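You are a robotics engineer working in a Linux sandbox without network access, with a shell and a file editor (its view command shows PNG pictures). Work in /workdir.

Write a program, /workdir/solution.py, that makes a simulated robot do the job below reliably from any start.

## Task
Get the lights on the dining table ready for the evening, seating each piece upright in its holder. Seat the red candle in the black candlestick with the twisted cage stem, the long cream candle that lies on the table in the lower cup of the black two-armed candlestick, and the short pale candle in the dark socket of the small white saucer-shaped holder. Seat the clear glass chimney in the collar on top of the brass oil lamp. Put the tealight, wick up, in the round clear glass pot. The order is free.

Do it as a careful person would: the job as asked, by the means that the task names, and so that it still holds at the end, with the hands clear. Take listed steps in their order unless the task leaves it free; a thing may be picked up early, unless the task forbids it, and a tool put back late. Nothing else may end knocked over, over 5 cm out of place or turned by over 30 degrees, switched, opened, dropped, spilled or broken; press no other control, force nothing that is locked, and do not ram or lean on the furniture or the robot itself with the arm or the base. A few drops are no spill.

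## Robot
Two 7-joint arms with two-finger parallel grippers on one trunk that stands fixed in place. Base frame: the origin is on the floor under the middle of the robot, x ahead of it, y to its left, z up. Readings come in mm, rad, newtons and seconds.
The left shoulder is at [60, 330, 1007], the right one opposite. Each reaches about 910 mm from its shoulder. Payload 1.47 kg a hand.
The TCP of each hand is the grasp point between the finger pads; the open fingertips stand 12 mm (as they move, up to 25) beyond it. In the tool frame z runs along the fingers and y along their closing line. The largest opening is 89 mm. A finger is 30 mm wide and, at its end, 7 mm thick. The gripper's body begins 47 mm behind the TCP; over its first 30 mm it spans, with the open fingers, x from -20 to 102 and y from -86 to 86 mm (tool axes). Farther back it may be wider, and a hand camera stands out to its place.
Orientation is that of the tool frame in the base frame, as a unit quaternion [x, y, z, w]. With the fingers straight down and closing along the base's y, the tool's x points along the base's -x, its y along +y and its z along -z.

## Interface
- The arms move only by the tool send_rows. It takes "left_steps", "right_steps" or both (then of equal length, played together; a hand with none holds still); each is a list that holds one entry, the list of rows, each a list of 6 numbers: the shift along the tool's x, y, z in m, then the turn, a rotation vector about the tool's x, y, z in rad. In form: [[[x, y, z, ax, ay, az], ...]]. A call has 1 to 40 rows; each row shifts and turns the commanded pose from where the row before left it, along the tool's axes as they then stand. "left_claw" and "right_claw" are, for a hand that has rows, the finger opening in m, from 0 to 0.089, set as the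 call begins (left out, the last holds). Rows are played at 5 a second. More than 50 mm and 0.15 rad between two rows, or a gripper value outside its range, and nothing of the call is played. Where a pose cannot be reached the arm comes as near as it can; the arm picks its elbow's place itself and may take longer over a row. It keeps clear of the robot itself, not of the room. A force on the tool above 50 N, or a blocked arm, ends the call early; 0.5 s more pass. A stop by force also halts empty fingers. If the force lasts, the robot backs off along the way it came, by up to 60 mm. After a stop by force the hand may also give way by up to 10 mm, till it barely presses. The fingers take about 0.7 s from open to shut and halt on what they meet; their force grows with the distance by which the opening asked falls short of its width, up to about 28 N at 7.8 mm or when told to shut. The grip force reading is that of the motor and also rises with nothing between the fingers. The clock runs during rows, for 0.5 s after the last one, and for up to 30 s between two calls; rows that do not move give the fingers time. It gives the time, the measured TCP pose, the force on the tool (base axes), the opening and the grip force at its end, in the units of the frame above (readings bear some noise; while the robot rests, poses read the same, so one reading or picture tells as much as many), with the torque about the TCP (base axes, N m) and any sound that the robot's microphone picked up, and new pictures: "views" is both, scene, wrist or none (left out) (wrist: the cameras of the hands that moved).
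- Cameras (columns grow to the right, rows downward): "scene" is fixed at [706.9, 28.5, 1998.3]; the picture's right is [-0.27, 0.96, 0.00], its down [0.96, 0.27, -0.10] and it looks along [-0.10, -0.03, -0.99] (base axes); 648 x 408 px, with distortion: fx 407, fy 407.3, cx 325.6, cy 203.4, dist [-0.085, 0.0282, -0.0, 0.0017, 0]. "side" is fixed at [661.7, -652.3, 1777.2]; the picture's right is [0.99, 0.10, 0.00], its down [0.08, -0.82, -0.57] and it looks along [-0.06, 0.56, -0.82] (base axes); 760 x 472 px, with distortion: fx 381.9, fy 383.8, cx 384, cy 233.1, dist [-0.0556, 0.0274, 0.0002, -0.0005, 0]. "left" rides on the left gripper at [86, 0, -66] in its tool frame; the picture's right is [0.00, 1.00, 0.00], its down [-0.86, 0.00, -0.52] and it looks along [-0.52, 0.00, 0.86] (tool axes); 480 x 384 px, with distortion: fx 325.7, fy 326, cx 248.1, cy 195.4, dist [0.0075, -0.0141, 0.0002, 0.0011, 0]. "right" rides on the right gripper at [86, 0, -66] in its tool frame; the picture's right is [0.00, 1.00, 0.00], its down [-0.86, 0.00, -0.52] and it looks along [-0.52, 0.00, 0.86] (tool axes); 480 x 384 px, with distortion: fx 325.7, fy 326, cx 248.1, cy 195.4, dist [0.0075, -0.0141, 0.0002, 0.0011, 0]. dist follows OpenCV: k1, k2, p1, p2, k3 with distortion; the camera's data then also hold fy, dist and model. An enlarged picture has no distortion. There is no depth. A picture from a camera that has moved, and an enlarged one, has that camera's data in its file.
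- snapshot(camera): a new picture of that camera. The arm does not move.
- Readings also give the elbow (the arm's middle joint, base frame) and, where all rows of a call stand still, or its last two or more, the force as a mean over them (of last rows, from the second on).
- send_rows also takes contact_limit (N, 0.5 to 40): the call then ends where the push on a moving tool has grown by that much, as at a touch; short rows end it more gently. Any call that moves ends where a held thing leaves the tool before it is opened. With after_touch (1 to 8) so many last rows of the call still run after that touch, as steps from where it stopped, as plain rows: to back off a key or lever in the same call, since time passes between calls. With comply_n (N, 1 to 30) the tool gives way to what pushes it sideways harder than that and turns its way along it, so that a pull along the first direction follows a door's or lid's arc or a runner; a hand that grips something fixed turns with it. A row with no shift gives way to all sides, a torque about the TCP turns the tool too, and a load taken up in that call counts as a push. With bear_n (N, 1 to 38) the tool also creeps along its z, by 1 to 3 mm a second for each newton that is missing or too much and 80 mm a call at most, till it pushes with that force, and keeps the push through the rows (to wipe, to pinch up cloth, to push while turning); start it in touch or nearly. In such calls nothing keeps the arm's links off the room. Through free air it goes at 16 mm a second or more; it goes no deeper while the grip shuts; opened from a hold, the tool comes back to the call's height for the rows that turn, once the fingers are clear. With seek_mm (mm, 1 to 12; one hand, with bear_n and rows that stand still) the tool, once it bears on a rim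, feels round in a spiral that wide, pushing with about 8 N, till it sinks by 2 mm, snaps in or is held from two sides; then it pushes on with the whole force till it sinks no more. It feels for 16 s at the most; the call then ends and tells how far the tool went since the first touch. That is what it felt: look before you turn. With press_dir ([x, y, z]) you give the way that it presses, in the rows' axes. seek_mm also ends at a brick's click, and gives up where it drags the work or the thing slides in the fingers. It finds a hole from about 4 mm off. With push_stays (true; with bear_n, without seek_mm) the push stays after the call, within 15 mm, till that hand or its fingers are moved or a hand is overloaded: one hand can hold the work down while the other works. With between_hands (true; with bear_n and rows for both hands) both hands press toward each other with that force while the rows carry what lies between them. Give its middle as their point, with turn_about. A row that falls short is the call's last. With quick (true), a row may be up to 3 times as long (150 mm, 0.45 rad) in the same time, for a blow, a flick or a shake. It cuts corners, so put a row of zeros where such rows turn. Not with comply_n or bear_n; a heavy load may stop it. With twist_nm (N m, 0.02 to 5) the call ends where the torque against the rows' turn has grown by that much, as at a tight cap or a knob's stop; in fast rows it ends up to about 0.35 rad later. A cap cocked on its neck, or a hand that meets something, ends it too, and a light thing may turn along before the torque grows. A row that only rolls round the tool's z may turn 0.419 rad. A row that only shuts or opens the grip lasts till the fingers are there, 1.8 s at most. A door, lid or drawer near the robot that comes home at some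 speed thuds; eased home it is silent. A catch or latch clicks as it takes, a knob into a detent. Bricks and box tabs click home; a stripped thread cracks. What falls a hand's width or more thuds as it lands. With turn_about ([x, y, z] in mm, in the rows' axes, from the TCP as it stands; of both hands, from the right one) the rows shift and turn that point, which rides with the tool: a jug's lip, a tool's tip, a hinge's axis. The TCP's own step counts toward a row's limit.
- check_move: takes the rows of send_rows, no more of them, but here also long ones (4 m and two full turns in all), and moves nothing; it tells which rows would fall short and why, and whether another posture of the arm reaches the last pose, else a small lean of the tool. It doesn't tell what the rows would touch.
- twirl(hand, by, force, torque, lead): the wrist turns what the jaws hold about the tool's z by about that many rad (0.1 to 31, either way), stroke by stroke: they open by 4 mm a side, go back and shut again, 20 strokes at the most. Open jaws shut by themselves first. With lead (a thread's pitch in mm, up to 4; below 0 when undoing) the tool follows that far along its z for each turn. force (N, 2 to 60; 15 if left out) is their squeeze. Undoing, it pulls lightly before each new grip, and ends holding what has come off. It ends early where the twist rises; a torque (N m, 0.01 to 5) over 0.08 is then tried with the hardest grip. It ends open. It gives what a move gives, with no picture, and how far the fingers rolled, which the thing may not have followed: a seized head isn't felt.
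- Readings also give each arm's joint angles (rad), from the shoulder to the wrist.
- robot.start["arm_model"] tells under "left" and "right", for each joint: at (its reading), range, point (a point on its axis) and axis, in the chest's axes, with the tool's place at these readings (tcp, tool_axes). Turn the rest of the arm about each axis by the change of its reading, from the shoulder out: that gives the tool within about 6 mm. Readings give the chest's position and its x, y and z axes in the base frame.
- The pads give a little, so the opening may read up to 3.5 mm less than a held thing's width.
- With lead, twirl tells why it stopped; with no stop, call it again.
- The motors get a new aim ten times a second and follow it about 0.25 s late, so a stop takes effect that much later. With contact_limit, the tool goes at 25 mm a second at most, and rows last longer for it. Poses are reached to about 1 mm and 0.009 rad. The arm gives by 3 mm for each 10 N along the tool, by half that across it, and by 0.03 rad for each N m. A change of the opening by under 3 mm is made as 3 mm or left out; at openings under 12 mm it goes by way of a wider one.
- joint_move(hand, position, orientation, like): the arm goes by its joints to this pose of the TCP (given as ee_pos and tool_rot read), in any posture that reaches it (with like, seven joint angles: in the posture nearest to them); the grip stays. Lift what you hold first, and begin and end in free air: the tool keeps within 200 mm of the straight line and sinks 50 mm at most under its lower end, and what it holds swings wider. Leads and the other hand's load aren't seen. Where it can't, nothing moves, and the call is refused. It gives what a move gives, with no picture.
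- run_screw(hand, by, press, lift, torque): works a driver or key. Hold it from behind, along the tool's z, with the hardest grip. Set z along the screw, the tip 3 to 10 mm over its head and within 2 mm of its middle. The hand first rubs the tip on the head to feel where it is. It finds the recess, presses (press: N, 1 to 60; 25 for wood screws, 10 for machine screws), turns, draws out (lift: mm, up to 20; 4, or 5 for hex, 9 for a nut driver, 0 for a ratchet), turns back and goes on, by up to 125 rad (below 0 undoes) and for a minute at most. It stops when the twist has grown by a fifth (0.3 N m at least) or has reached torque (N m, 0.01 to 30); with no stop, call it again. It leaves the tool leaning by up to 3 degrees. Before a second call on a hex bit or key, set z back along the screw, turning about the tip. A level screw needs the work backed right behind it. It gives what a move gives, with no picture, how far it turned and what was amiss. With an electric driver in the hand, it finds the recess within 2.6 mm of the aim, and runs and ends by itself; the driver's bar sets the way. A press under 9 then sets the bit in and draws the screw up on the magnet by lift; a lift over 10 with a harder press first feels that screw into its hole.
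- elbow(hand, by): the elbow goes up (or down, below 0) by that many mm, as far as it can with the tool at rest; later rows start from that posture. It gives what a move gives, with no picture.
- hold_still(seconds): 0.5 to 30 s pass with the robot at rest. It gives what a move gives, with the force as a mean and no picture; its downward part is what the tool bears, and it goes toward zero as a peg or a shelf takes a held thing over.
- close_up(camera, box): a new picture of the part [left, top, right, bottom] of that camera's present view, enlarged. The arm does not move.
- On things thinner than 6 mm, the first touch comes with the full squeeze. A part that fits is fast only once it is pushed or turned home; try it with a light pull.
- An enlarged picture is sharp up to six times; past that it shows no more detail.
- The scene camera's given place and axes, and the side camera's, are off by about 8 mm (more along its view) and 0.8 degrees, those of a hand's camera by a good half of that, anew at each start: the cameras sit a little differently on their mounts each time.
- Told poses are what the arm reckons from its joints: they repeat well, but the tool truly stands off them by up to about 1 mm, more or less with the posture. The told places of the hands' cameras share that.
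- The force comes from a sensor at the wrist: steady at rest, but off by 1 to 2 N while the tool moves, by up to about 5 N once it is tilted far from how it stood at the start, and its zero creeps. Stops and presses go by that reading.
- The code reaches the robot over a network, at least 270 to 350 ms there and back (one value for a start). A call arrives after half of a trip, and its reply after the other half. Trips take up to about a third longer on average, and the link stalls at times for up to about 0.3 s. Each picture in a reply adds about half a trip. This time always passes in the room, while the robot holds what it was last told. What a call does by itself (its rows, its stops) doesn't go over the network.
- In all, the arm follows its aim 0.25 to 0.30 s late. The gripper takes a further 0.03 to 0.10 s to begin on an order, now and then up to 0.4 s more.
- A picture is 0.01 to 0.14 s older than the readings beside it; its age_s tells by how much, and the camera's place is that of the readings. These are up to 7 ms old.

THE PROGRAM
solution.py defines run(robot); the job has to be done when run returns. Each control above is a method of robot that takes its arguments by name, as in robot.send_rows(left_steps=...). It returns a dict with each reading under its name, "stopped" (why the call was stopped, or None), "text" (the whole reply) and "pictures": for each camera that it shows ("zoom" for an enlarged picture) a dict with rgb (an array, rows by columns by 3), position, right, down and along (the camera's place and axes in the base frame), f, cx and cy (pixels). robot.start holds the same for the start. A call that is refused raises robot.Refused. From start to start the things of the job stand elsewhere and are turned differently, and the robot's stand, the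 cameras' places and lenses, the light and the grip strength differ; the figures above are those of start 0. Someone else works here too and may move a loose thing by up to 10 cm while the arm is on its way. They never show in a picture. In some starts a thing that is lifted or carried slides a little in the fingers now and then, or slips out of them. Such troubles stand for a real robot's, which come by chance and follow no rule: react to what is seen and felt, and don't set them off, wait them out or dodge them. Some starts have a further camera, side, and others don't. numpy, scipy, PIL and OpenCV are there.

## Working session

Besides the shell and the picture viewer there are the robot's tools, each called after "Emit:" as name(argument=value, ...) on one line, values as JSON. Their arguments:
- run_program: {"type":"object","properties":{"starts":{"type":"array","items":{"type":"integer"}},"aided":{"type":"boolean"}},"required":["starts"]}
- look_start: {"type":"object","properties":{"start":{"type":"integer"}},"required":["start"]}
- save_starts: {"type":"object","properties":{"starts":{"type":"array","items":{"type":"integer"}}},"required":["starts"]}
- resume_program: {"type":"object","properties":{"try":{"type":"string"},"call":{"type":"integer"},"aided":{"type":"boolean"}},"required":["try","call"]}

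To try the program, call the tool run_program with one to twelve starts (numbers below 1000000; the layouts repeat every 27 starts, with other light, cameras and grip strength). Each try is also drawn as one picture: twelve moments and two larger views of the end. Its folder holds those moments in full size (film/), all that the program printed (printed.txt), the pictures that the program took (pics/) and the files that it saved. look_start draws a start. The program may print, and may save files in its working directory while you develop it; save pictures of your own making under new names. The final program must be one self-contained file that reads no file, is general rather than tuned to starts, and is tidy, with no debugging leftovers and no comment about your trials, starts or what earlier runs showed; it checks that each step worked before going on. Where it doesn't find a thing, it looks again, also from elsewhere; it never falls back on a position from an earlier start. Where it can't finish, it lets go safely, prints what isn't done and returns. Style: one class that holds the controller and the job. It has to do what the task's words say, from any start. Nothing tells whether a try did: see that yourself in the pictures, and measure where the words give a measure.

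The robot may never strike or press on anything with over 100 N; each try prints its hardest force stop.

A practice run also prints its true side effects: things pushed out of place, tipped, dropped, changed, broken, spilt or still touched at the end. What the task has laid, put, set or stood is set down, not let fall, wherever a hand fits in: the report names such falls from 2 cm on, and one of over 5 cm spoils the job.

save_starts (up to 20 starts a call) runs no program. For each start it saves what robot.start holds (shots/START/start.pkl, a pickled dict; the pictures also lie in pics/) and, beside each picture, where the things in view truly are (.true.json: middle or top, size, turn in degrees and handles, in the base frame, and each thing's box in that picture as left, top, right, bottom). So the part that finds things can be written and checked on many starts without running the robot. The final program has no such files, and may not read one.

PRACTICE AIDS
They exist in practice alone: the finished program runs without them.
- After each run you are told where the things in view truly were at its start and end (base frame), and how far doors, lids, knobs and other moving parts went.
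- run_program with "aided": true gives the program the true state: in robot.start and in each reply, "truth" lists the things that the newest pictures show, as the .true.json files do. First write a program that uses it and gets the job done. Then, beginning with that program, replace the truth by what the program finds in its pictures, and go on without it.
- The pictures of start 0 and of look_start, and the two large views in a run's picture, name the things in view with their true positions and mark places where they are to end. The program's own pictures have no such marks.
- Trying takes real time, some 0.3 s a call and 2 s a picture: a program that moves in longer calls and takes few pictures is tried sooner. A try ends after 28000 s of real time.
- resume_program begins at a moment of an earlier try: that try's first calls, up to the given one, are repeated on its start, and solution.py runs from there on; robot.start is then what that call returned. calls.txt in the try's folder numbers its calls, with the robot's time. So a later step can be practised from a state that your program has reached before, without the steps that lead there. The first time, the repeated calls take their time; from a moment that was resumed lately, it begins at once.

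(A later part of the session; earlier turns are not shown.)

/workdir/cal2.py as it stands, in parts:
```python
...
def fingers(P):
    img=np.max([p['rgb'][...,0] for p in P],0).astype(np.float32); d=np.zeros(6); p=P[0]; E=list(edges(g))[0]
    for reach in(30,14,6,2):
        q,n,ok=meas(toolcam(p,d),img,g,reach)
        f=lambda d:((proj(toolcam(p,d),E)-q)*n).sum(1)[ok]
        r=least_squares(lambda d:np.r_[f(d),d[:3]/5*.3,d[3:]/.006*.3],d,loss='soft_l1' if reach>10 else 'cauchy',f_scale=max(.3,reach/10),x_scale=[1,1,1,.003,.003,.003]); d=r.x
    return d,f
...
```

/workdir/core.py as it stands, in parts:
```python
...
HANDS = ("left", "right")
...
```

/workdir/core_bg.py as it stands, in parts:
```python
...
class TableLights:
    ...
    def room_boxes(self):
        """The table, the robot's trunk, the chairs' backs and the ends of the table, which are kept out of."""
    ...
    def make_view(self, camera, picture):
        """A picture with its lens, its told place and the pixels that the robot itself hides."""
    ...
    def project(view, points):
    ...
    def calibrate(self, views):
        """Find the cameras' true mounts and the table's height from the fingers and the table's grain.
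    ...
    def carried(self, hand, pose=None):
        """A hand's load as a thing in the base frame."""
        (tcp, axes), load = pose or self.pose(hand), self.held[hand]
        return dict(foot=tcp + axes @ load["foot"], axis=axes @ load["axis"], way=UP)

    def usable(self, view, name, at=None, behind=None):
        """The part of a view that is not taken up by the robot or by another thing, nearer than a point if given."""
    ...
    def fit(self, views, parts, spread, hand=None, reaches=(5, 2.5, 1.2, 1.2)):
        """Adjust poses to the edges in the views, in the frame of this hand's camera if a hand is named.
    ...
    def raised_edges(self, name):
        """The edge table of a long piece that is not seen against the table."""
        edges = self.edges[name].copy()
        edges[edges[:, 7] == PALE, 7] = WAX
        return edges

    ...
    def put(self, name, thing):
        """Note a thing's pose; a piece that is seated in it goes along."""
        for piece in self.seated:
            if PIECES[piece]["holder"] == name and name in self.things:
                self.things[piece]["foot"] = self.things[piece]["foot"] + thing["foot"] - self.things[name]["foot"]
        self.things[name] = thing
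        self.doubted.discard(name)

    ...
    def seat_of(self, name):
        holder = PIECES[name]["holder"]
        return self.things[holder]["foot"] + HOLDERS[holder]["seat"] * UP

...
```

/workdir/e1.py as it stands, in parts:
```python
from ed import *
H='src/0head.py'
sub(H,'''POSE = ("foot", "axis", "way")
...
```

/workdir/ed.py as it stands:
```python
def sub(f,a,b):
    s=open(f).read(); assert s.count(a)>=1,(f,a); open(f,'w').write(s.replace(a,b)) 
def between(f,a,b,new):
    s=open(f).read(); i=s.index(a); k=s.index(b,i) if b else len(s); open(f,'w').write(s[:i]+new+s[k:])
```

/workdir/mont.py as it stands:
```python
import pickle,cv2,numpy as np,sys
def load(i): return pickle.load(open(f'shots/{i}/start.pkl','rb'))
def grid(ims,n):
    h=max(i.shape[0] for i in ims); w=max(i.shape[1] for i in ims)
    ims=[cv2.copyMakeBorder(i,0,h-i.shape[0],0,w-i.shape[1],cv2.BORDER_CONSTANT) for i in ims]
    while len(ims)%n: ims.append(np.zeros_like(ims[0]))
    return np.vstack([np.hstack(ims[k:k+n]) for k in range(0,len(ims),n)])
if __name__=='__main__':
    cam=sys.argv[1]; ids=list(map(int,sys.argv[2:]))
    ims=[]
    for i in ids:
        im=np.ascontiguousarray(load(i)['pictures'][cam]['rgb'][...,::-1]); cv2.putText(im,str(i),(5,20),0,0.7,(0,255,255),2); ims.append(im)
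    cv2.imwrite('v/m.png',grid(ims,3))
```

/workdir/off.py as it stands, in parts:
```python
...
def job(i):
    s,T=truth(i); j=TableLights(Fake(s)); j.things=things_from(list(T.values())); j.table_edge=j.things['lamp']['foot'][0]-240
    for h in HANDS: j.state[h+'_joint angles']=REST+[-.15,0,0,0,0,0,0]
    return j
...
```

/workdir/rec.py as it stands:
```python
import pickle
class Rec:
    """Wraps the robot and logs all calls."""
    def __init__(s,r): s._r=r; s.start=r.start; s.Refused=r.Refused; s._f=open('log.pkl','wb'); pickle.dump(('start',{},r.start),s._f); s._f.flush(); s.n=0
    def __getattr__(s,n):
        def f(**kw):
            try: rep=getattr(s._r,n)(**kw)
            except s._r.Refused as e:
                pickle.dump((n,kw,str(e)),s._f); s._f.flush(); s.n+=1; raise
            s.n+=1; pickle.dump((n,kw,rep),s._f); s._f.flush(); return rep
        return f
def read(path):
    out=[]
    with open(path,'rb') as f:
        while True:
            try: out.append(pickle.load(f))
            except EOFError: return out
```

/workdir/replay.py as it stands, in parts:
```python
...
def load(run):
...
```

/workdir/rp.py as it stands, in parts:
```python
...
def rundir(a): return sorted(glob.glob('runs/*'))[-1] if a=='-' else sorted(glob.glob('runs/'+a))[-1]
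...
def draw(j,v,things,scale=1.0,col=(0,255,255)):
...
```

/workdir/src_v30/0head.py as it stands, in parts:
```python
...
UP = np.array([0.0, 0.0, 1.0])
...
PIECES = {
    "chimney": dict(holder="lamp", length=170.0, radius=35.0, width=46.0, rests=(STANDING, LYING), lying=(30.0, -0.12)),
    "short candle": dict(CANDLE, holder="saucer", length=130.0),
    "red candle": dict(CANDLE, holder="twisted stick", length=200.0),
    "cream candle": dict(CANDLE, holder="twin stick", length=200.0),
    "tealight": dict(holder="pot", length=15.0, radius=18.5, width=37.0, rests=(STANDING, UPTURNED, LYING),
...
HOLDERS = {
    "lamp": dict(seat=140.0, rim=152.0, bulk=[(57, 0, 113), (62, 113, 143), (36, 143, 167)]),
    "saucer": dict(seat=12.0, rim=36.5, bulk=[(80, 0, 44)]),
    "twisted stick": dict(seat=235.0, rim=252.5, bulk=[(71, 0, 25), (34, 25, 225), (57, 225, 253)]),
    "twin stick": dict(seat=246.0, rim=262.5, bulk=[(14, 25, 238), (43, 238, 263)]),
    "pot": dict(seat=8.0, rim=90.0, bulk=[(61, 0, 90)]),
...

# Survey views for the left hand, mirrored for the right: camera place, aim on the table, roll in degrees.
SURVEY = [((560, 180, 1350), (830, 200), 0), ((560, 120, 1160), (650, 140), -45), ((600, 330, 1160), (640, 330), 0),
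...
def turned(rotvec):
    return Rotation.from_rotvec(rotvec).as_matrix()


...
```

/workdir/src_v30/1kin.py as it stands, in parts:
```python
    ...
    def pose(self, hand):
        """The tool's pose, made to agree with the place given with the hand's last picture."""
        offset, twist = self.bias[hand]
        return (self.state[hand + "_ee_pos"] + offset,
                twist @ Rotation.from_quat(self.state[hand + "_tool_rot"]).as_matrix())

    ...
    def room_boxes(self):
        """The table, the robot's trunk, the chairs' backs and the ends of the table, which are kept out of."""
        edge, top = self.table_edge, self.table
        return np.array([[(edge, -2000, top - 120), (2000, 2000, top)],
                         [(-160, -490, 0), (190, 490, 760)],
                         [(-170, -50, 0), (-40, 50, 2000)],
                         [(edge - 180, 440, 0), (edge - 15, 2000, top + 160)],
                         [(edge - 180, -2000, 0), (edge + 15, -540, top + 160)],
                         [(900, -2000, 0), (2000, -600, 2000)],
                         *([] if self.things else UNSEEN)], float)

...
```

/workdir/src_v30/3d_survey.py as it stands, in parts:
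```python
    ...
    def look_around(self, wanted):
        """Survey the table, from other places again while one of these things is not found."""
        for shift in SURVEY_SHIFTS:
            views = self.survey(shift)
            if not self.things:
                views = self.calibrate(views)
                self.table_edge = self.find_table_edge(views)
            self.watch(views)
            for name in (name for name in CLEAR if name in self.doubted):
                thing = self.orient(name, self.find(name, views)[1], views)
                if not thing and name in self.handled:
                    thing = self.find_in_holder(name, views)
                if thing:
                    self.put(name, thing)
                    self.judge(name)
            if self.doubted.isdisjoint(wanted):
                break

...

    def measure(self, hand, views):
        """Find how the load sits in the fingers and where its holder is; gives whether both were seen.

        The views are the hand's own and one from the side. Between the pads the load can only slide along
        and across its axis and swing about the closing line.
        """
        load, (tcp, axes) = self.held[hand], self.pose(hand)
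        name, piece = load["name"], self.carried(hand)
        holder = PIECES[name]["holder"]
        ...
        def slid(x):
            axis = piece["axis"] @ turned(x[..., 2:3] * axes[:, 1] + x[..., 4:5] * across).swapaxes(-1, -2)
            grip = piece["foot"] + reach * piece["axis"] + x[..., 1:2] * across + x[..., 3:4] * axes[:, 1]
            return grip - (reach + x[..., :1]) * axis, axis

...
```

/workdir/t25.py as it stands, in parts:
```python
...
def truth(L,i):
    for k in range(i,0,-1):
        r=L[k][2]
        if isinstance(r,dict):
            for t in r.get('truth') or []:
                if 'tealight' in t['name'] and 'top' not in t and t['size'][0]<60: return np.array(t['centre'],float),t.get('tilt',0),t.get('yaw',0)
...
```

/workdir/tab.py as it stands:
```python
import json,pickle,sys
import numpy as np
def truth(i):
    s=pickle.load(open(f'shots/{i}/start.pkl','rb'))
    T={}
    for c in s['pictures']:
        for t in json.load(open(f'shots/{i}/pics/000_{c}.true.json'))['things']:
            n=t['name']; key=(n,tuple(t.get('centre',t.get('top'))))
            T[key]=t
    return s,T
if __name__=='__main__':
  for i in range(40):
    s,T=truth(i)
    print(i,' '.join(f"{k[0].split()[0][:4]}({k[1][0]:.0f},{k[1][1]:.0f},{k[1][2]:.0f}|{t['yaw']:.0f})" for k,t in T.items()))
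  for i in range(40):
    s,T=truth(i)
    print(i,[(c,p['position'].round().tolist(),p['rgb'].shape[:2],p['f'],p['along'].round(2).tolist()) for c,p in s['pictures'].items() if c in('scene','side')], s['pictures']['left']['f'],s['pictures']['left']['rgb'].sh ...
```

View /workdir/runs/030_start129/film.png

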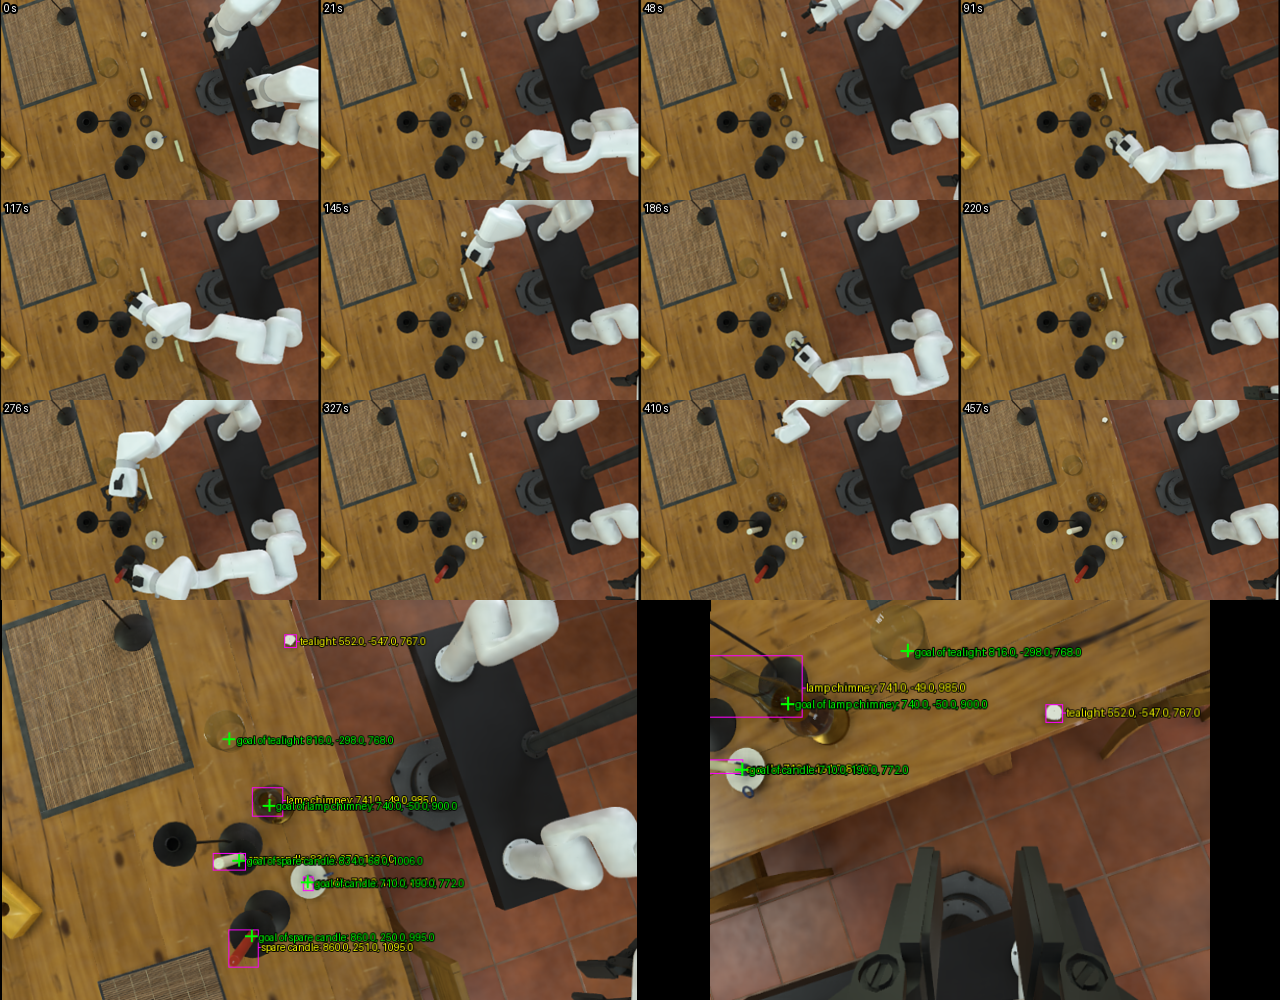

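```bash
cd /workdir && cat > t36.py <<'E'
from off import *
from mont import grid
import itertools
ims=[]
for i in range(27):
    s,T=truth(i); j=job(i); lamp=j.things['lamp']['foot']; print(i,lamp[:2],list(s['pictures']),end='; ')
def box(j,v,im,b,sc):
    c=np.array(list(itertools.product(*zip(*b))))
    for a,bb in itertools.combinations(c,2):
        if (a!=bb).sum()==1:
            P=np.linspace(a,bb,40); P=P[(P-v['at'])@v['axes'][:,2]>50]
            if len(P)>1: cv2.polylines(im,[((j.project(v,P)+.5)*sc).astype(np.int32)],False,(0,255,255),1)
for i in map(int,sys.argv[1:]):
    s,T=truth(i); j=job(i); j.table_edge=j.things['lamp']['foot'][0]-225
    for c in ('scene','side'):
        if c not in s['pictures']: continue
        j.mounts['side']=np.zeros(6); v=j.make_view(c,s['pictures'][c]); im=np.ascontiguousarray(s['pictures'][c]['rgb'][...,::-1])
        for b in j.room_boxes()[3:5]:
            b=b.copy(); b[:,1]=b[:,1].clip(-900,900); b[0,2]=760; box(j,v,im,b,1)
        ims.append(im)
cv2.imwrite('v/m.png',grid(ims,2))
E
python3 t36.py 0 17 22
```

```text
0 [740.   0.] ['scene', 'right', 'left', 'side']; 1 [740.  50.] ['scene', 'right', 'left', 'side']; 2 [740.   0.] ['scene', 'right', 'left', 'side']; 3 [790.  50.] ['scene', 'right', 'left', 'side']; 4 [740.   0.] ['scene', 'right', 'left', 'side']; 5 [740.   0.] ['scene', 'right', 'left', 'side']; 6 [740.   0.] ['scene', 'right', 'left', 'side']; 7 [740.   0.] ['scene', 'right', 'left', 'side']; 8 [790.   0.] ['scene', 'right', 'left', 'side']; 9 [740. -50.] ['scene', 'right', 'left', 'side']; 10 [790.  50.] ['scene', 'right', 'left', 'side']; 11 [740.  50.] ['scene', 'right', 'left', 'side']; 12 [740.  50.] ['scene', 'right', 'left', 'side']; 13 [740. -50.] ['scene', 'right', 'left', 'side']; 14 [740.   0.]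 ['scene', 'right', 'left', 'side']; 15 [ 740. -100.] ['scene', 'right', 'left', 'side']; 16 [740.   0.] ['scene', 'right', 'left', 'side']; 17 [790.  50.] ['scene', 'right', 'left', 'side']; 18 [740.   0.] ['scene', 'right', 'left', 'side']; 19 [740.   0.] ['scene', 'right', 'left', 'side']; 20 [790. -50.] ['scene', 'right', 'left', 'side']; 21 [740. -50.] ['scene', 'right', 'left', 'side']; 22 [790.  50.] ['scene', 'right', 'left', 'side']; 23 [740.   0.] ['scene', 'right', 'left', 'side']; 24 [740.  50.] ['scene', 'right', 'left', 'side']; 25 [790.  50.] ['scene', 'right', 'left', 'side']; 26 [740. -50.] ['scene', 'right', 'left', 'side']; 
```

View /workdir/v/m.png

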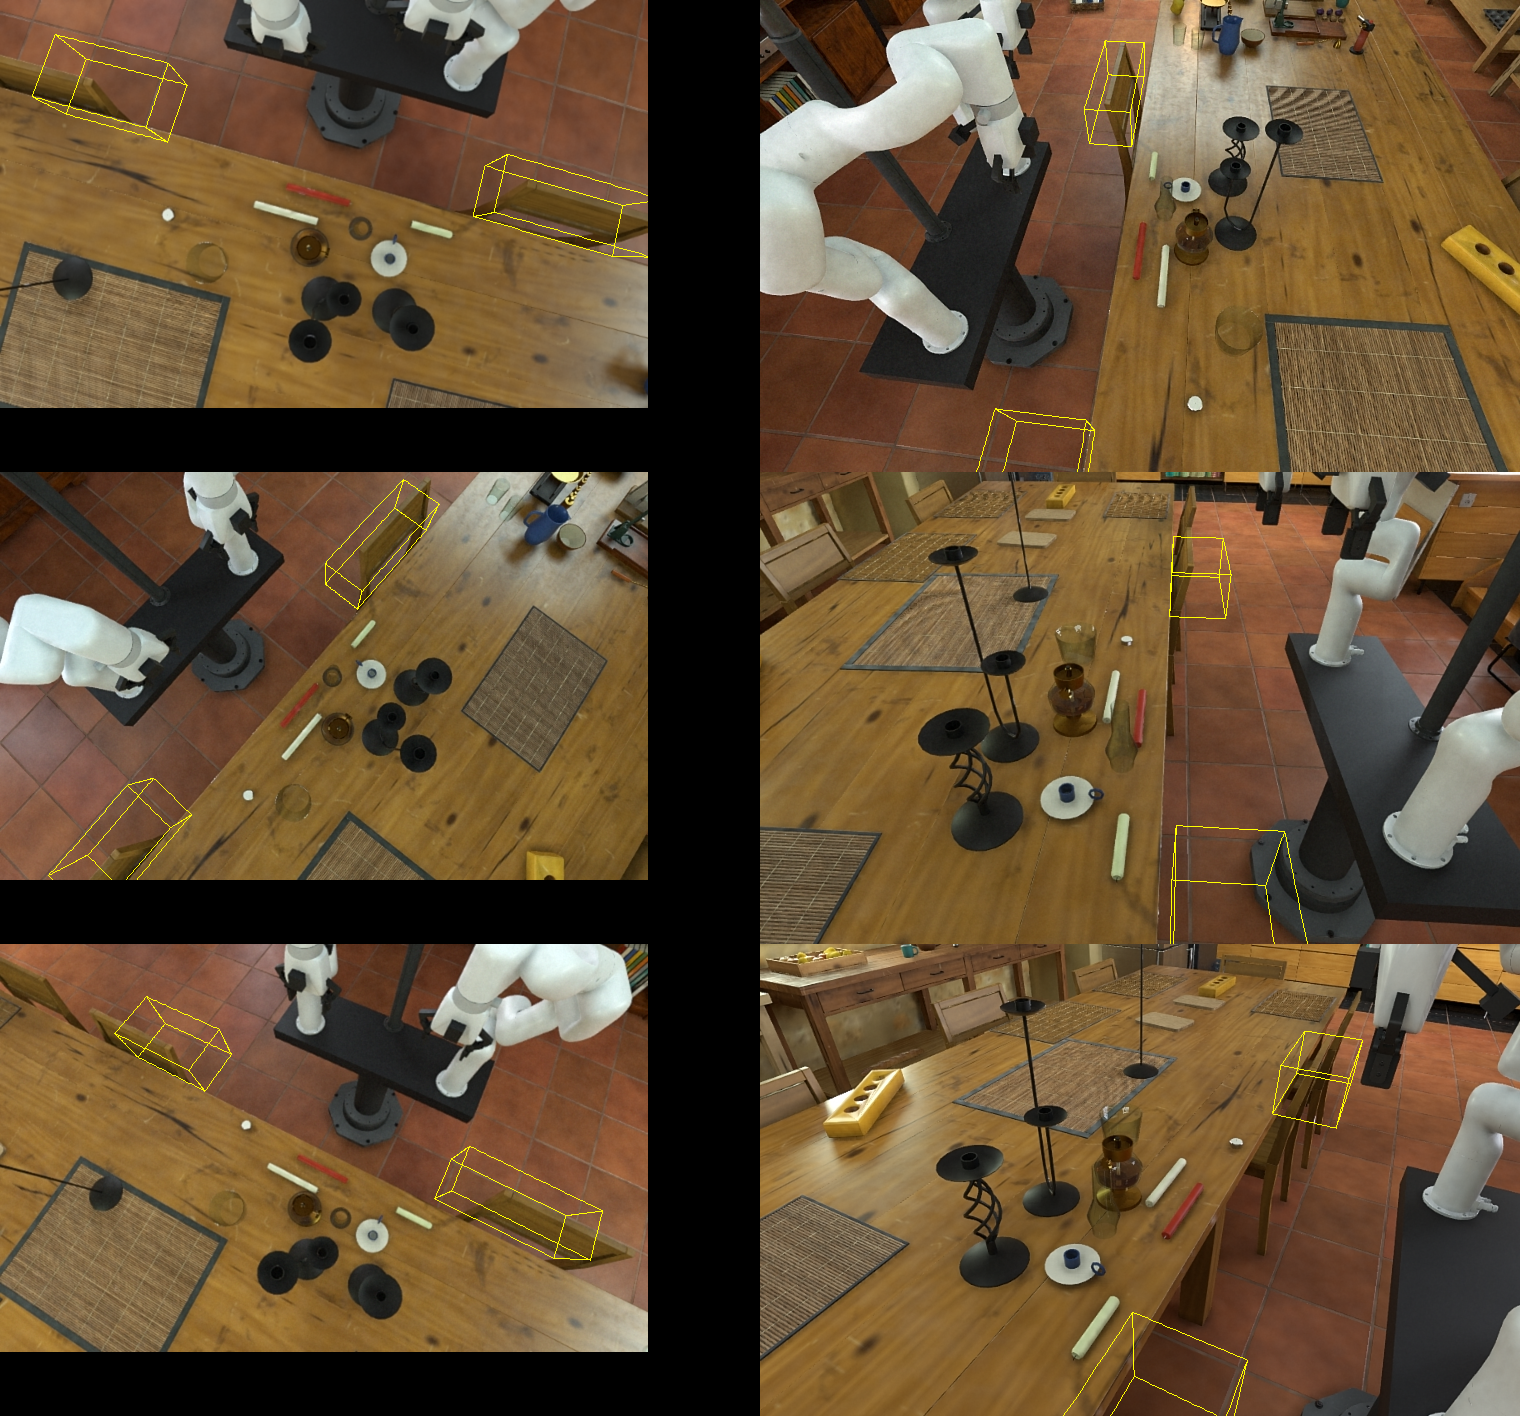

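```bash
cd /workdir && cat > t37.py <<'E'
from off import *
from mont import grid
ims=[]
for i in map(int,sys.argv[1:]):
    s,T=truth(i); j=job(i); lamp=j.things['lamp']['foot']; j.mounts['side']=np.zeros(6)
    for c in ('scene','side'):
        v=j.make_view(c,s['pictures'][c]); im=np.ascontiguousarray(s['pictures'][c]['rgb'][...,::-1]); sc=4
        c0=j.project(v,lamp+[-260,-760,60])
        if not(0<c0[0]<im.shape[1] and 0<c0[1]<im.shape[0]): continue
        M=np.array([[sc,0,220-sc*c0[0]],[0,sc,220-sc*c0[1]]]); im=cv2.warpAffine(im,M,(440,440),flags=cv2.INTER_CUBIC); im=cv2.convertScaleAbs(im,alpha=1.5)
        for dy in (-600,-700,-800):
            for dx,col in ((-225,(0,255,255)),(-275,(255,255,0))):
                P=j.project(v,lamp+np.array([[dx,dy,0],[dx,dy,50],[dx,dy,100],[dx,dy,150]]))@M[:,:2].T+M[:,2]
                cv2.polylines(im,[P.astype(np.int32)],False,col,1)
                for p in P: cv2.circle(im,tuple(map(int,p)),2,col,-1)
        cv2.putText(im,f'{i} {c}',(5,20),0,.6,(255,255,255),1); ims.append(im)
cv2.imwrite('v/m.png',grid(ims[:12],4))
E
python3 t37.py 17 22 0 3 10 25 1; cat b.txt
```

```text
100 n 2390 med 0.15 tab 758.5 sceneoff 32 | 0.98/1.2 0.64/1.6 0.65/1.6 0.55/1.0 0.94/0.6 1.00/0.7 1.00/0.9 0.99/0.9 0.70/1.4 0.80/1.2
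```

View /workdir/v/m.png

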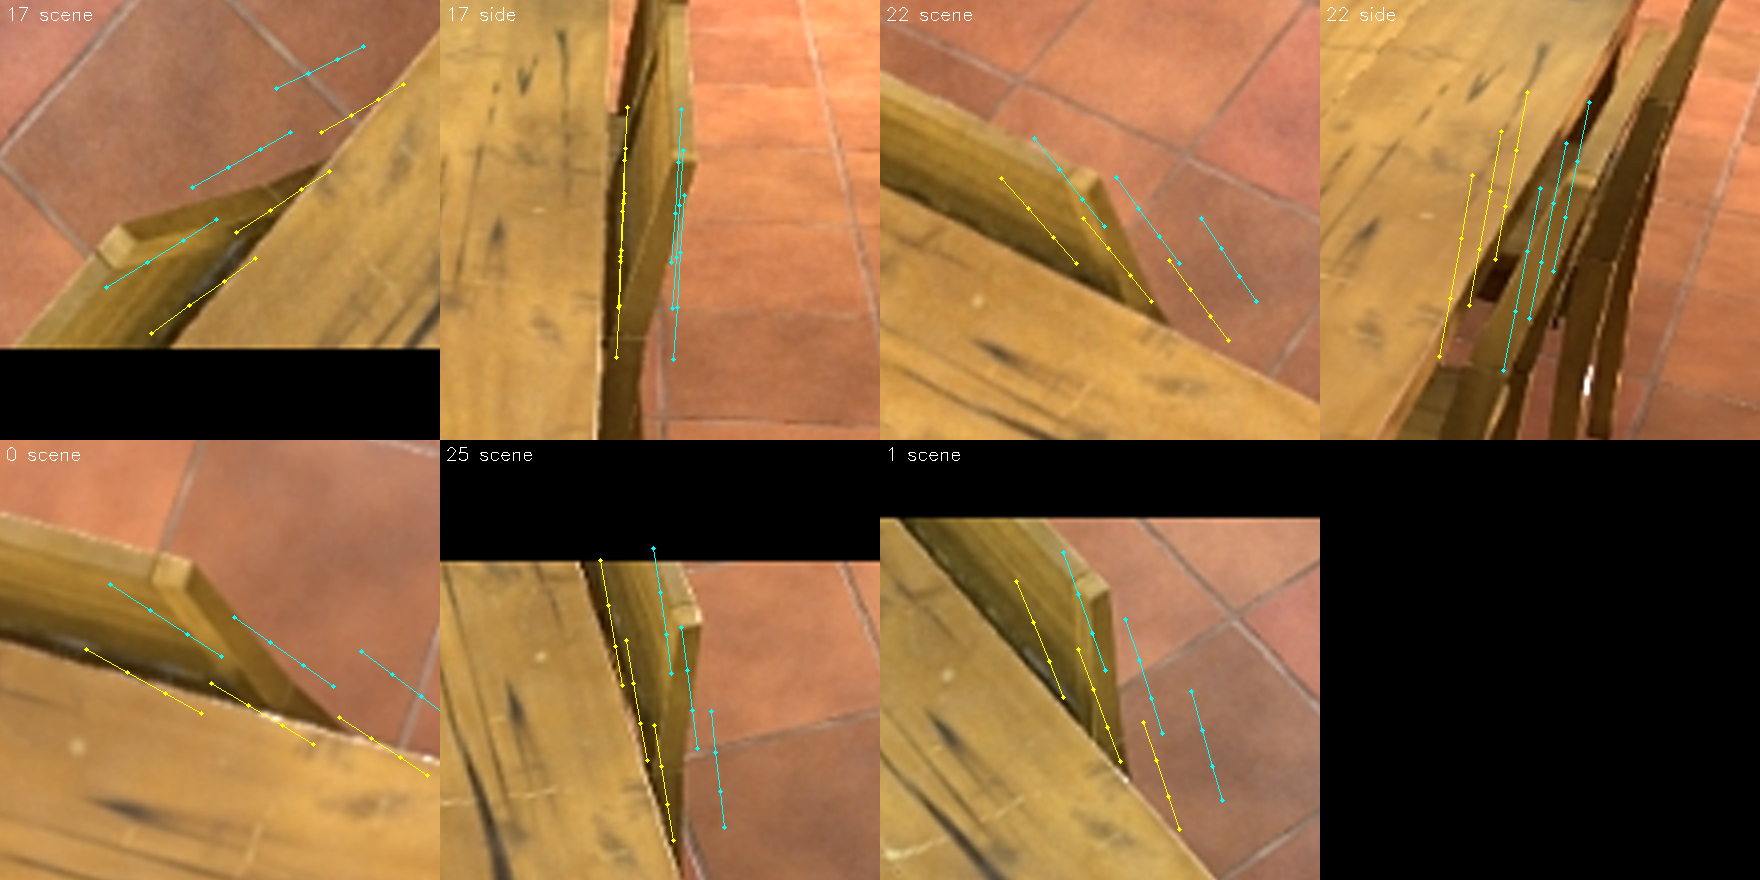

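```bash
cd /workdir && sed -n 190,215p runs/030_start131/calls.txt | tr '\n' ';'; echo; cat runs/023_start101/printed.txt; sed -n 62,125p runs/023_start101/calls.txt | awk '{print $1,$4}' | tr '\n' ';'; echo; grep -l "slipped" runs/*/dev.txt runs/*/printed.txt; grep -h -B3 "slipped" runs/*/dev.txt | cut -c1-160; cat b.txt
```

```text
190 387.0 s close_up;191 387.4 s close_up;192 390.5 s send_rows;193 392.8 s joint_move;194 393.2 s close_up;195 393.7 s close_up;196 394.2 s snapshot;197 397.2 s send_rows;198 397.5 s snapshot;199 399.9 s send_rows;200 402.2 s send_rows;201 404.1 s send_rows;202 406.4 s send_rows;203 408.6 s joint_move;204 411.2 s send_rows;205 414.1 s joint_move;206 414.4 s snapshot;207 417.3 s joint_move;208 417.6 s snapshot;209 419.9 s joint_move;210 420.2 s snapshot;211 423.1 s joint_move;212 423.4 s snapshot;213 426.4 s joint_move;214 426.7 s snapshot;215 429.1 s joint_move;
Setback: the fingers did not get the short candle
Setback: the short candle slipped out of the fingers
All five pieces are seated.
62 send_rows;63 snapshot;64 close_up;65 send_rows;66 send_rows;67 send_rows;68 send_rows;69 send_rows;70 close_up;71 snapshot;72 joint_move;73 joint_move;74 close_up;75 close_up;76 send_rows;77 joint_move;78 close_up;79 close_up;80 snapshot;81 send_rows;82 snapshot;83 send_rows;84 send_rows;85 send_rows;86 send_rows;87 send_rows;88 joint_move;89 send_rows;90 joint_move;91 snapshot;92 joint_move;93 snapshot;94 joint_move;95 snapshot;96 joint_move;97 snapshot;98 joint_move;99 snapshot;100 joint_move;101 joint_move;102 send_rows;103 joint_move;104 snapshot;105 joint_move;106 snapshot;107 joint_move;108 snapshot;109 joint_move;110 snapshot;111 joint_move;112 snapshot;113 joint_move;114 joint_move;115 close_up;116 close_up;117 close_up;118 close_up;119 send_rows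;120 joint_move;121 close_up;122 close_up;123 snapshot;124 send_rows;125 snapshot;
runs/017_start7/dev.txt
runs/019_start22/dev.txt
runs/020_start31/dev.txt
runs/020_start42/dev.txt
runs/020_start51/dev.txt
runs/021_start54/dev.txt
runs/021_start59/dev.txt
runs/022_start51/dev.txt
runs/022_start57/dev.txt
runs/022_start59/dev.txt
runs/017_start7/printed.txt
runs/019_start22/printed.txt
runs/020_start31/printed.txt
runs/020_start42/printed.txt
runs/020_start51/printed.txt
runs/021_start54/printed.txt
runs/021_start59/printed.txt
runs/022_start51/printed.txt
runs/022_start57/printed.txt
runs/022_start59/printed.txt
runs/023_start101/printed.txt
runs/030_start131/printed.txt
[75 153s]  relocate short candle False [1.   1.66] (array([-0.3, -0.7, -0.1]), 90)
[77 157s]  relocate short candle False [1. 1.] (array([-0.4, -0.7, -0.1]), 90)
[81 167s]   stopped send_rows stopped in row 6 (left hand): the held thing left the tool; the commanded p
[81 167s] !! short candle the short candle slipped out of the fingers
--
[114 238s]  relocate short candle False [1.   1.79] (array([-0.1, -1.1,  0.3]), 90)
[116 243s]  relocate short candle False [1. 1.] (array([ 0. , -1. ,  0.3]), 90)
[120 252s]   stopped send_rows stopped in row 6 (left hand): the held thing left the tool; the commanded p
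[120 252s] !! short candle the short candle slipped out of the fingers
--
[73 156s]  relocate short candle False [1. 1.] (array([-0.1, -0.6, -0.2]), 90)
[77 165s]  took True 22.1
[78 168s]   stopped joint_move stopped (left hand): the held thing left the tool; the commanded pose is no
[78 168s] !! short candle the short candle slipped out of the fingers
--
[238 437s]  relocate tealight False [0.96 1.  ] (array([1.1, 0.9, 0.2]), 0)
[240 442s]  relocate tealight False [0.99 1.  ] (array([1. , 0.7, 0.2]), 0)
[244 450s]   stopped send_rows stopped in row 6 (right hand): the held thing left the tool; the commanded 
[244 450s] !! tealight the tealight slipped out of the fingers
--
[200 397s]  relocate tealight False [0.97 1.  ] (array([-0.7,  1. ,  1. ]), 0)
[204 407s]  took True 36.3
[205 409s]   stopped joint_move stopped (right hand): the held thing left the tool; the commanded pose is n
[205 409s] !! tealight the tealight slipped out of the fingers
--
[44 103s]  took True 36.0
[44 103s] lay down right
[47 110s]   stopped send_rows stopped in row 5 (right hand): the held thing left the tool; the commanded 
[47 110s] !! tealight the tealight slipped out of the fingers
--
[172 360s]  relocate tealight False [0.41 1.33] (array([  0.8,  -1. , -11.7]), 90)
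[174 365s]  relocate tealight False [0.27 1.  ] (array([  0.8,  -1. , -11.7]), 90)
[178 374s]   stopped send_rows stopped in row 6 (right hand): the held thing left the tool; the commanded 
[178 374s] !! tealight the tealight slipped out of the fingers
--
[43 104s]  took True 36.3
[43 104s] lay down right
[45 109s]   stopped joint_move stopped (right hand): the held thing left the tool; the commanded pose is n
[45 109s] !! tealight the tealight slipped out of the fingers
--
[151 303s]  relocate tealight False [1. 1.] (array([ 1.8, -1.6, -0.6]), 0)
[155 312s]  took True 36.3
[156 313s]   stopped joint_move stopped (right hand): the held thing left the tool; the commanded pose is n
[156 313s] !! tealight the tealight slipped out of the fingers
--
[160 323s]  relocate tealight False [1. 1.] (array([ 0.1, -1.5, -0.7]), 0)
[164 332s]  took True 27.5
[165 333s]   stopped joint_move stopped (right hand): the held thing left the tool; the commanded pose is n
[165 333s] !! tealight the tealight slipped out of the fingers
100 n 2390 med 0.15 tab 758.5 sceneoff 32 | 0.98/1.2 0.64/1.6 0.65/1.6 0.55/1.0 0.94/0.6 1.00/0.7 1.00/0.9 0.99/0.9 0.70/1.4 0.80/1.2
```

```bash
cd /workdir; ps aux | grep t34 | head -3; python3 - <<'E'
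from ed import *
sub('src/1kin.py','(edge + 15, -540, top + 160)','(edge - 15, -620, top + 160)')
sub('src/3d_survey.py','''            if not self.things:
                views = self.calibrate(views)''','''            if not self.handled:
                views = self.calibrate(views)''')
between('src/3d_survey.py','    def measure(self',None,'''    def slid(self, hand, slides):
        """The foot and axis of a hand's load for rows of slides in the fingers.

        A slide is a shift down the load's axis, a shift across it and a swing about the closing line, which the
        pads allow, and then a shift along that line and a swing against the pads, which they hardly do.
        """
        piece, (tcp, axes) = self.carried(hand), self.pose(hand)
        reach, across = (tcp - piece["foot"]) @ piece["axis"], np.cross(axes[:, 1], piece["axis"])
        down, aside, swing, shift, rock = np.split(slides, 5, -1)
        axis = piece["axis"] @ turned(swing * axes[:, 1] + rock * across).swapaxes(-1, -2)
        return piece["foot"] + reach * piece["axis"] + aside * across + shift * axes[:, 1] - (reach + down) * axis, axis

    def rate_slides(self, hand, slides, views, widths):
        """How well the views show a hand's load after each of these slides, with a discount for large ones."""
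        name, (feet, axes) = self.held[hand]["name"], self.slid(hand, slides)
        masks = [self.usable(view, name, self.pose(hand)[0], PIECES[name]["holder"]) for view in views]
        scores = [self.score([view], [mask], self.raised_edges(name), feet, axes, axes, width)[0]
                  for view, mask, width in zip(views, masks, widths)]
        return np.mean(scores, 0) - 0.05 * np.minimum(np.linalg.norm(slides[:, :3] / (8, 6, 0.1), axis=1), 2)

    def note_slide(self, hand, slide):
        (tcp, axes), (foot, axis) = self.pose(hand), self.slid(hand, slide)
        self.held[hand].update(foot=axes.T @ (foot - tcp), axis=axes.T @ axis)

    def has_slid(self, hand, view):
        """Whether the hand's own view shows a long load far from its place in the fingers; notes the new place."""
        if self.held[hand]["name"] == "tealight":
            return False
        scores = self.rate_slides(hand, SLIDES, [view], [1.0])
        far = np.linalg.norm(self.slid(hand, SLIDES)[0] - self.carried(hand)["foot"], axis=1) > 14
        self.debug = scores[~far].max(), scores[far].max(), SLIDES[scores.argmax()]
        if scores.max() < max(scores[~far].max() + 0.08, 0.3):
            return False
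        self.note_slide(hand, SLIDES[scores.argmax()])
        return True

    def measure(self, hand, views):
        """Find how the load sits in the fingers and where its holder is; gives whether both were seen.

        The views are the hand's own and one from the side.
        """
        name = self.held[hand]["name"]
        holder = PIECES[name]["holder"]
        edges, stand, top = self.raised_edges(name), self.things[holder], self.edges[holder]
        top = top[np.abs(top[:, 1] - HOLDERS[holder]["seat"]) < 40]
        masks = [self.usable(view, name, self.pose(hand)[0], holder) for view in views]
        holder_masks = [self.usable(view, holder, self.seat_of(name)) for view in views]
        scores = self.rate_slides(hand, SLIDES, views, (1.0, 2.5))
        guess, results = np.zeros(5), []
        for _ in range(4):
            parts = [(edges, masks, lambda x, guess=guess: (*self.slid(hand, guess + x[:5]), UP, x[5])),
                     (top, holder_masks, lambda x: (stand["foot"] + x[6:9], UP, stand["way"], x[9]))]
            x, shares, righted = self.fit(views, parts, [4, 4, 0.04, 0.3, 0.004, 0.2, 3, 3, 2, 0.1], hand)
            slide = guess + x[:5]
            results.append((self.rate_slides(hand, slide[None], righted, (0.7, 1.5))[0], shares[1], slide, x[6:9]))
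            scores[np.linalg.norm((SLIDES - guess)[:, :3] / (5, 5, 0.08), axis=1) < 1] = -1
            guess = SLIDES[scores.argmax()]
        score, share, slide, shift = max(results, key=lambda result: result[0])
        self.debug = results, score, share, slide, shift
        if score < 0.3 or share < 0.2:
            return False
        self.note_slide(hand, slide)
        self.put(holder, dict(stand, foot=stand["foot"] + shift))
        return True

''')
sub('src/0head.py','''# Survey views for''','''# The slides of a long piece in the fingers that are looked for: down its axis, across it, and swung.
SLIDES = np.array(list(product(np.arange(-36, 57, 2), np.arange(-12, 13, 3), np.arange(-20, 21) * 0.03, [0], [0])))

# Survey views for''')
E
python3 build.py; ls runs/*/states.pkl | wc -l; grep -l "measure" runs/*/dev.txt | wc -l; cat mset.py | head -30; cat b.txt
```

```text
agent    10656  0.0  0.0   4320  2676 ?        S    13:32   0:00 grep t34
72
49
"""collect first-measure moments into a data set"""
from replay import *
from rp import *
import re
out=pickle.load(open('mset.pkl','rb')) if os.path.exists('mset.pkl') else {}
for d in sorted(sum((glob.glob('runs/'+a) for a in sys.argv[1:]),[])):
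    r=d[5:]; f=d+'/dev.txt' if os.path.exists(d+'/dev.txt') else d+'/printed.txt'
    lines=open(f).read().split('\n'); L,at,view=load(r); prev=''
    seen=set()
    for l in lines:
        if ' measure ' in l and ' measure ' not in prev:
            i=int(l[1:].split()[0]); j=at(i); h=[h for h in HANDS if j.held[h]][0]; n=j.held[h]['name']
            if n not in seen and L[i-1][0]=='snapshot':
                seen.add(n)
                out[r,i]=dict(start={k:v for k,v in L[0][2].items()},state={k:v for k,v in j.state.items() if k!='pictures'},keys={k:getattr(j,k) for k in KEYS if hasattr(j,k)},pics=[(L[k][1]['camera'],list(L[k][2]['pictures'].values())[0]) for k in (i-1,i)],truth=L[i-1][2].get('truth',[])+L[i][2].get('truth',[]),hand=h,name=n)
        prev=l
pickle.dump(out,open('mset.pkl','wb')); print([(k,v['name']) for k,v in out.items()])
100 n 2390 med 0.15 tab 758.5 sceneoff 32 | 0.98/1.2 0.64/1.6 0.65/1.6 0.55/1.0 0.94/0.6 1.00/0.7 1.00/0.9 0.99/0.9 0.70/1.4 0.80/1.2
101 n 2848 med 0.13 tab 760.6 sceneoff 18 | 0.98/0.3 0.68/0.4 0.61/1.3 0.55/1.2 0.97/1.8 1.00/1.5 1.00/1.4 1.00/2.7 0.63/2.4 0.84/0.5
```

```bash
cd /workdir && cat > t38.py <<'E'
from replay import *
from core import *
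import time
np.set_printoptions(precision=2,suppress=True,linewidth=200)
for d in sorted(sum((glob.glob('runs/'+a) for a in sys.argv[1:]),[])):
    if not os.path.exists(d+'/states.pkl'): continue
    L,at,view=load(d[5:]); S=dict(read(d+'/states.pkl')); o=d[5:]; seen=set()
    for i,(n,k,r) in enumerate(L):
        if n!='snapshot' or k['camera'] not in HANDS: continue
        h=k['camera']; l=pickle.loads(S[i])['held'][h]
        if not l or l['name']=='tealight' or l['name'] in seen: continue
        seen.add(l['name']); j=at(i); v=view(i); t=time.time(); r=j.has_slid(h,v); a,b,s=j.debug
        o+=f" | {l['name'][:3]} {a:.2f} {b:.2f} {s[:3]}{' SLID' if r else ''}"
    if seen: print(o,f'{time.time()-t:.1f}s',flush=True)
E
OMP_NUM_THREADS=1 timeout 560 python3 t38.py '031_*' '01[5-9]_*'
```

```text
015_start0 | chi 0.64 0.37 [-2. -3.  0.] | sho 0.90 0.78 [-2.    3.    0.03] | red 0.73 0.70 [ 4.    3.   -0.06] | cre 0.70 0.65 [0.   0.   0.03] 0.8s
015_start1 | chi 0.66 0.36 [-4. -3.  0.] | sho 0.93 0.81 [0. 0. 0.] 0.8s
015_start2 | chi 0.70 0.45 [-2.   -6.   -0.03] | sho 0.95 0.83 [-2.    3.    0.03] | red 0.77 0.73 [ 4.    6.   -0.03] | cre 0.69 0.64 [0. 0. 0.] 0.9s
015_start3 | chi 0.80 0.29 [-4.    0.    0.03] 1.8s
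017_start1 | chi 0.64 0.42 [-2. -3.  0.] | sho 0.98 0.90 [ 0.    0.   -0.03] | red 0.53 0.47 [ 2.    0.   -0.06] | cre 0.67 0.62 [-2. -3.  0.] 0.9s
017_start3 | chi 0.69 0.30 [-4. -3.  0.] | sho 0.96 0.81 [0. 0. 0.] | red 0.75 0.59 [0.   3.   0.03] | cre 0.61 0.65 [16.   12.   -0.06] 0.9s
017_start4 | chi 0.75 0.32 [-4.    0.    0.03] | sho 0.97 0.82 [0. 0. 0.] | red 0.77 0.55 [0.   3.   0.03] | cre 0.74 0.67 [ 2.    0.   -0.03] 0.8s
017_start5 | chi 0.37 0.24 [0.   3.   0.03] | sho 0.96 0.88 [-2.    0.    0.03] | red 0.73 0.57 [ 4.    0.   -0.09] | cre 0.75 0.66 [0.   3.   0.12] 0.8s
017_start6 | chi 0.85 0.35 [-4. -3.  0.] | sho 0.95 0.81 [0. 0. 0.] | red 0.74 0.67 [4.   9.   0.03] | cre 0.73 0.72 [-2.   12.    0.24] 0.8s
017_start7 | chi 0.21 0.53 [ 24.   -12.    -0.15] SLID | sho 0.98 0.90 [0. 0. 0.] | red 0.77 0.69 [2.   6.   0.06] | cre 0.74 0.67 [0. 0. 0.] 1.0s
018_start10 | chi 0.63 0.35 [-2.    0.    0.03] | sho 0.97 0.87 [ 0.    0.   -0.03] | red 0.71 0.71 [0. 0. 0.] | cre 0.62 0.66 [0.  9.  0.3] 0.9s
018_start11 | chi 0.56 0.28 [-4.  0.  0.] | sho 0.95 0.80 [ 0.    0.   -0.03] | red 0.81 0.76 [ 6.    9.   -0.03] | cre 0.80 0.74 [ 6.   12.    0.12] 0.8s
018_start12 | chi 0.58 0.38 [-2.  0.  0.] | sho 0.96 0.80 [0. 0. 0.] | red 0.72 0.68 [0. 0. 0.] | cre 0.71 0.61 [0. 0. 0.] 0.8s
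018_start13 | chi 0.47 0.29 [-4. -3.  0.] | sho 0.95 0.77 [0.   3.   0.03] | red 0.72 0.65 [0.   6.   0.03] | cre 0.74 0.66 [-2.   12.    0.24] 0.9s
018_start14 | chi 0.56 0.36 [-4.    0.    0.06] | sho 0.93 0.82 [-2.    3.    0.06] | red 0.72 0.60 [0. 0. 0.] | cre 0.73 0.72 [ 2.   12.    0.21] 0.8s
018_start15 | chi 0.20 0.31 [ 24. -12.   0.] SLID | sho 0.75 0.68 [-4.   -3.    0.09] | red 0.75 0.68 [4. 9. 0.] | cre 0.74 0.74 [ 0.   12.    0.33] 0.8s
018_start16 | chi 0.71 0.52 [-2.   -6.   -0.03] | sho 0.95 0.82 [-2.  0.  0.] | red 0.82 0.77 [4.   9.   0.03] | cre 0.75 0.67 [0.   3.   0.03] 0.9s
018_start17 | chi 0.40 0.22 [-6.   -9.   -0.03] | sho 0.93 0.80 [ 0.    0.   -0.03] | red 0.72 0.64 [2.   3.   0.03] | cre 0.72 0.60 [0. 0. 0.] 0.8s
018_start8 | chi 0.69 0.27 [-4.   -6.   -0.03] | sho 0.98 0.84 [ 2.    0.   -0.03] | red 0.72 0.64 [0. 0. 0.] | cre 0.69 0.61 [0. 3. 0.] 0.8s
018_start9 | chi 0.78 0.28 [-4. -3.  0.] | sho 0.97 0.87 [0. 0. 0.] | red 0.74 0.68 [ 4.    3.   -0.03] | cre 0.70 0.72 [ 0.  12.   0.3] 0.9s
019_start15 | chi 0.41 0.30 [-2.   -9.   -0.03] | sho 0.97 0.83 [ 0.    0.   -0.03] | red 0.74 0.71 [ 6.    6.   -0.03] | cre 0.73 0.72 [ 0.   12.    0.24] 1.0s
019_start18 | chi 0.65 0.33 [-4. -3.  0.] | sho 0.91 0.79 [-2.    3.    0.09] | red 0.72 0.69 [0. 0. 0.] | cre 0.73 0.67 [ 4.    0.   -0.03] 0.8s
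019_start19 | chi 0.62 0.30 [-4.  0.  0.] | sho 0.96 0.85 [ 0.    0.   -0.03] | red 0.72 0.55 [0. 0. 0.] | cre 0.69 0.62 [ 0. -3.  0.] 0.8s
019_start20 | chi 0.32 0.44 [52.    3.   -0.12] SLID | sho 0.96 0.83 [ 2.    0.   -0.06] | red 0.76 0.72 [ 6.    9.   -0.03] | cre 0.81 0.75 [4.   6.   0.09] 0.7s
019_start21 | chi 0.60 0.28 [-4.   -3.   -0.03] | sho 0.98 0.84 [0. 0. 0.] | red 0.73 0.66 [ 4.    3.   -0.06] | cre 0.71 0.59 [2. 0. 0.] 0.8s
019_start22 | chi 0.42 0.25 [-4.    0.    0.03] | sho 0.94 0.76 [-2.    0.   -0.03] | red 0.74 0.68 [ 4.    0.   -0.06] | cre 0.72 0.63 [ 4.    3.   -0.03] 0.8s
019_start23 | chi 0.67 0.29 [0. 0. 0.] | sho 0.95 0.84 [ 0.    0.   -0.03] | red 0.74 0.71 [ 4.    6.   -0.03] | cre 0.70 0.59 [-2.  0.  0.] 0.8s
019_start24 | chi 0.27 0.16 [  4.   -12.    -0.12] | sho 0.94 0.80 [ 0.    0.   -0.03] | red 0.72 0.65 [0. 0. 0.] | cre 0.71 0.60 [0. 0. 0.] 0.8s
019_start25 | chi 0.56 0.32 [-6. -6.  0.] | sho 0.91 0.84 [-2.    0.    0.03] | red 0.73 0.68 [6.   9.   0.03] | cre 0.69 0.68 [-2.    6.    0.15] 0.9s
019_start26 | chi 0.61 0.29 [ 0.   -3.   -0.03] | sho 0.95 0.87 [0. 0. 0.] | red 0.76 0.73 [6. 9. 0.] | cre 0.76 0.64 [0. 0. 0.] 0.8s
031_start125 | chi 0.20 0.62 [ 40.   -12.    -0.12] SLID 1.5s
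031_start126 | chi 0.59 0.28 [ 0.   -6.   -0.06] | sho 0.96 0.89 [ 0.    0.   -0.03] | red 0.60 0.50 [-2.    3.    0.06] | cre 0.71 0.62 [-2.  0.  0.] 0.8s
```

```bash
cd /workdir && for d in 017_start7 018_start15 019_start20 019_start24; do echo $d; grep -m3 -E "took|measure" runs/$d/dev.txt | cut -c1-200; done; cat > t39.py <<'E'
from replay import *
from core import *
from rp import draw
from mont import grid
ims=[]
for d in sys.argv[1:]:
    L,at,view=load(d); S=dict(read(rundir(d)+'/states.pkl'))
    for i,(n,k,r) in enumerate(L):
        if n!='snapshot' or k['camera'] not in HANDS: continue
        h=k['camera']; l=pickle.loads(S[i])['held'][h]
        if not l: continue
        j=at(i); v=view(i); ims.append(draw(j,v,{'chimney':j.carried(h)},1.5)); break
cv2.imwrite('v/m.png',grid(ims,2))
E
python3 t39.py 017_start7 018_start15 019_start20 019_start24
```

```text
017_start7
[43 102s]  took True 41.9
[52 114s]  measure True [0.04 0.31 0.29 0.24] 0.62 [26.89  2.89  0.28] [0.44 1.54 1.83] | off [-16.42  33.64  17.53] err [-0.7 -0.8  2.1] 15 [0.3 0.8 0.8]
[56 120s]  measure True [0.36 0.35 0.35 0.14] 0.57 [ 1.19 -3.69 -0.05] [ 1.58 -0.12  1.03] | off [ 1.49 -3.81 36.49] err [-0.7 -0.1  3.2] 2 [1.9 0.6 1.8]
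018_start15
[43 105s]  took True 47.6
[52 117s]  measure True [0.01 0.37 0.36 0.42] 0.54 [22.54 -1.55  0.26] [-2.   -1.97  0.13] | off [-25.39 -25.88  21.69] err [-1.2 -2.   0.2] 15 [-1.2 -2.1 -0.8]
[56 122s]  measure True [0.29 0.32 0.28 0.18] 0.48 [-3.34  2.87  0.03] [-0.26  1.61 -0.53] | off [-0.95 -3.47 42.12] err [-0.2 -1.8  2.8] 2 [-1.4 -0.5 -1.3]
019_start20
[43 105s]  took True 42.8
[52 120s]  measure True [0.54 0.54 0.44 0.53] 0.5 [-2.88 -2.58 -0.01] [ 1.13 -2.55  0.83] | off [-1.34 -1.   41.95] err [ 0.4 -0.5  1.9] 0 [ 2.3 -2.2 -0.1]
[55 125s]  measure True [0.53 0.53 0.53 0.51] 0.53 [-0.28  0.67  0.  ] [-0.11  1.14  0.84] | off [ 0.51 -0.23 25.43] err [ 0.9 -0.8  2.2] 1 [ 2.2 -1.1  0.8]
019_start24
[43 106s]  took True 45.5
[52 120s]  measure True [0.48 0.52 0.48 0.32] 0.51 [-3.8  -1.94  0.  ] [-0.28  1.3   2.13] | off [-1.33 -0.38 42.38] err [-1.6  0.7  2.3] 1 [-1.1  1.6  0.9]
[55 124s]  measure True [0.48 0.49 0.35 0.5 ] 0.52 [ 0.1  -0.58 -0.01] [-0.62 -1.72  0.47] | off [ 0.54  2.44 25.25] err [-2.5  0.3  1.6] 0 [-1.7 -0.1  1.3]
```

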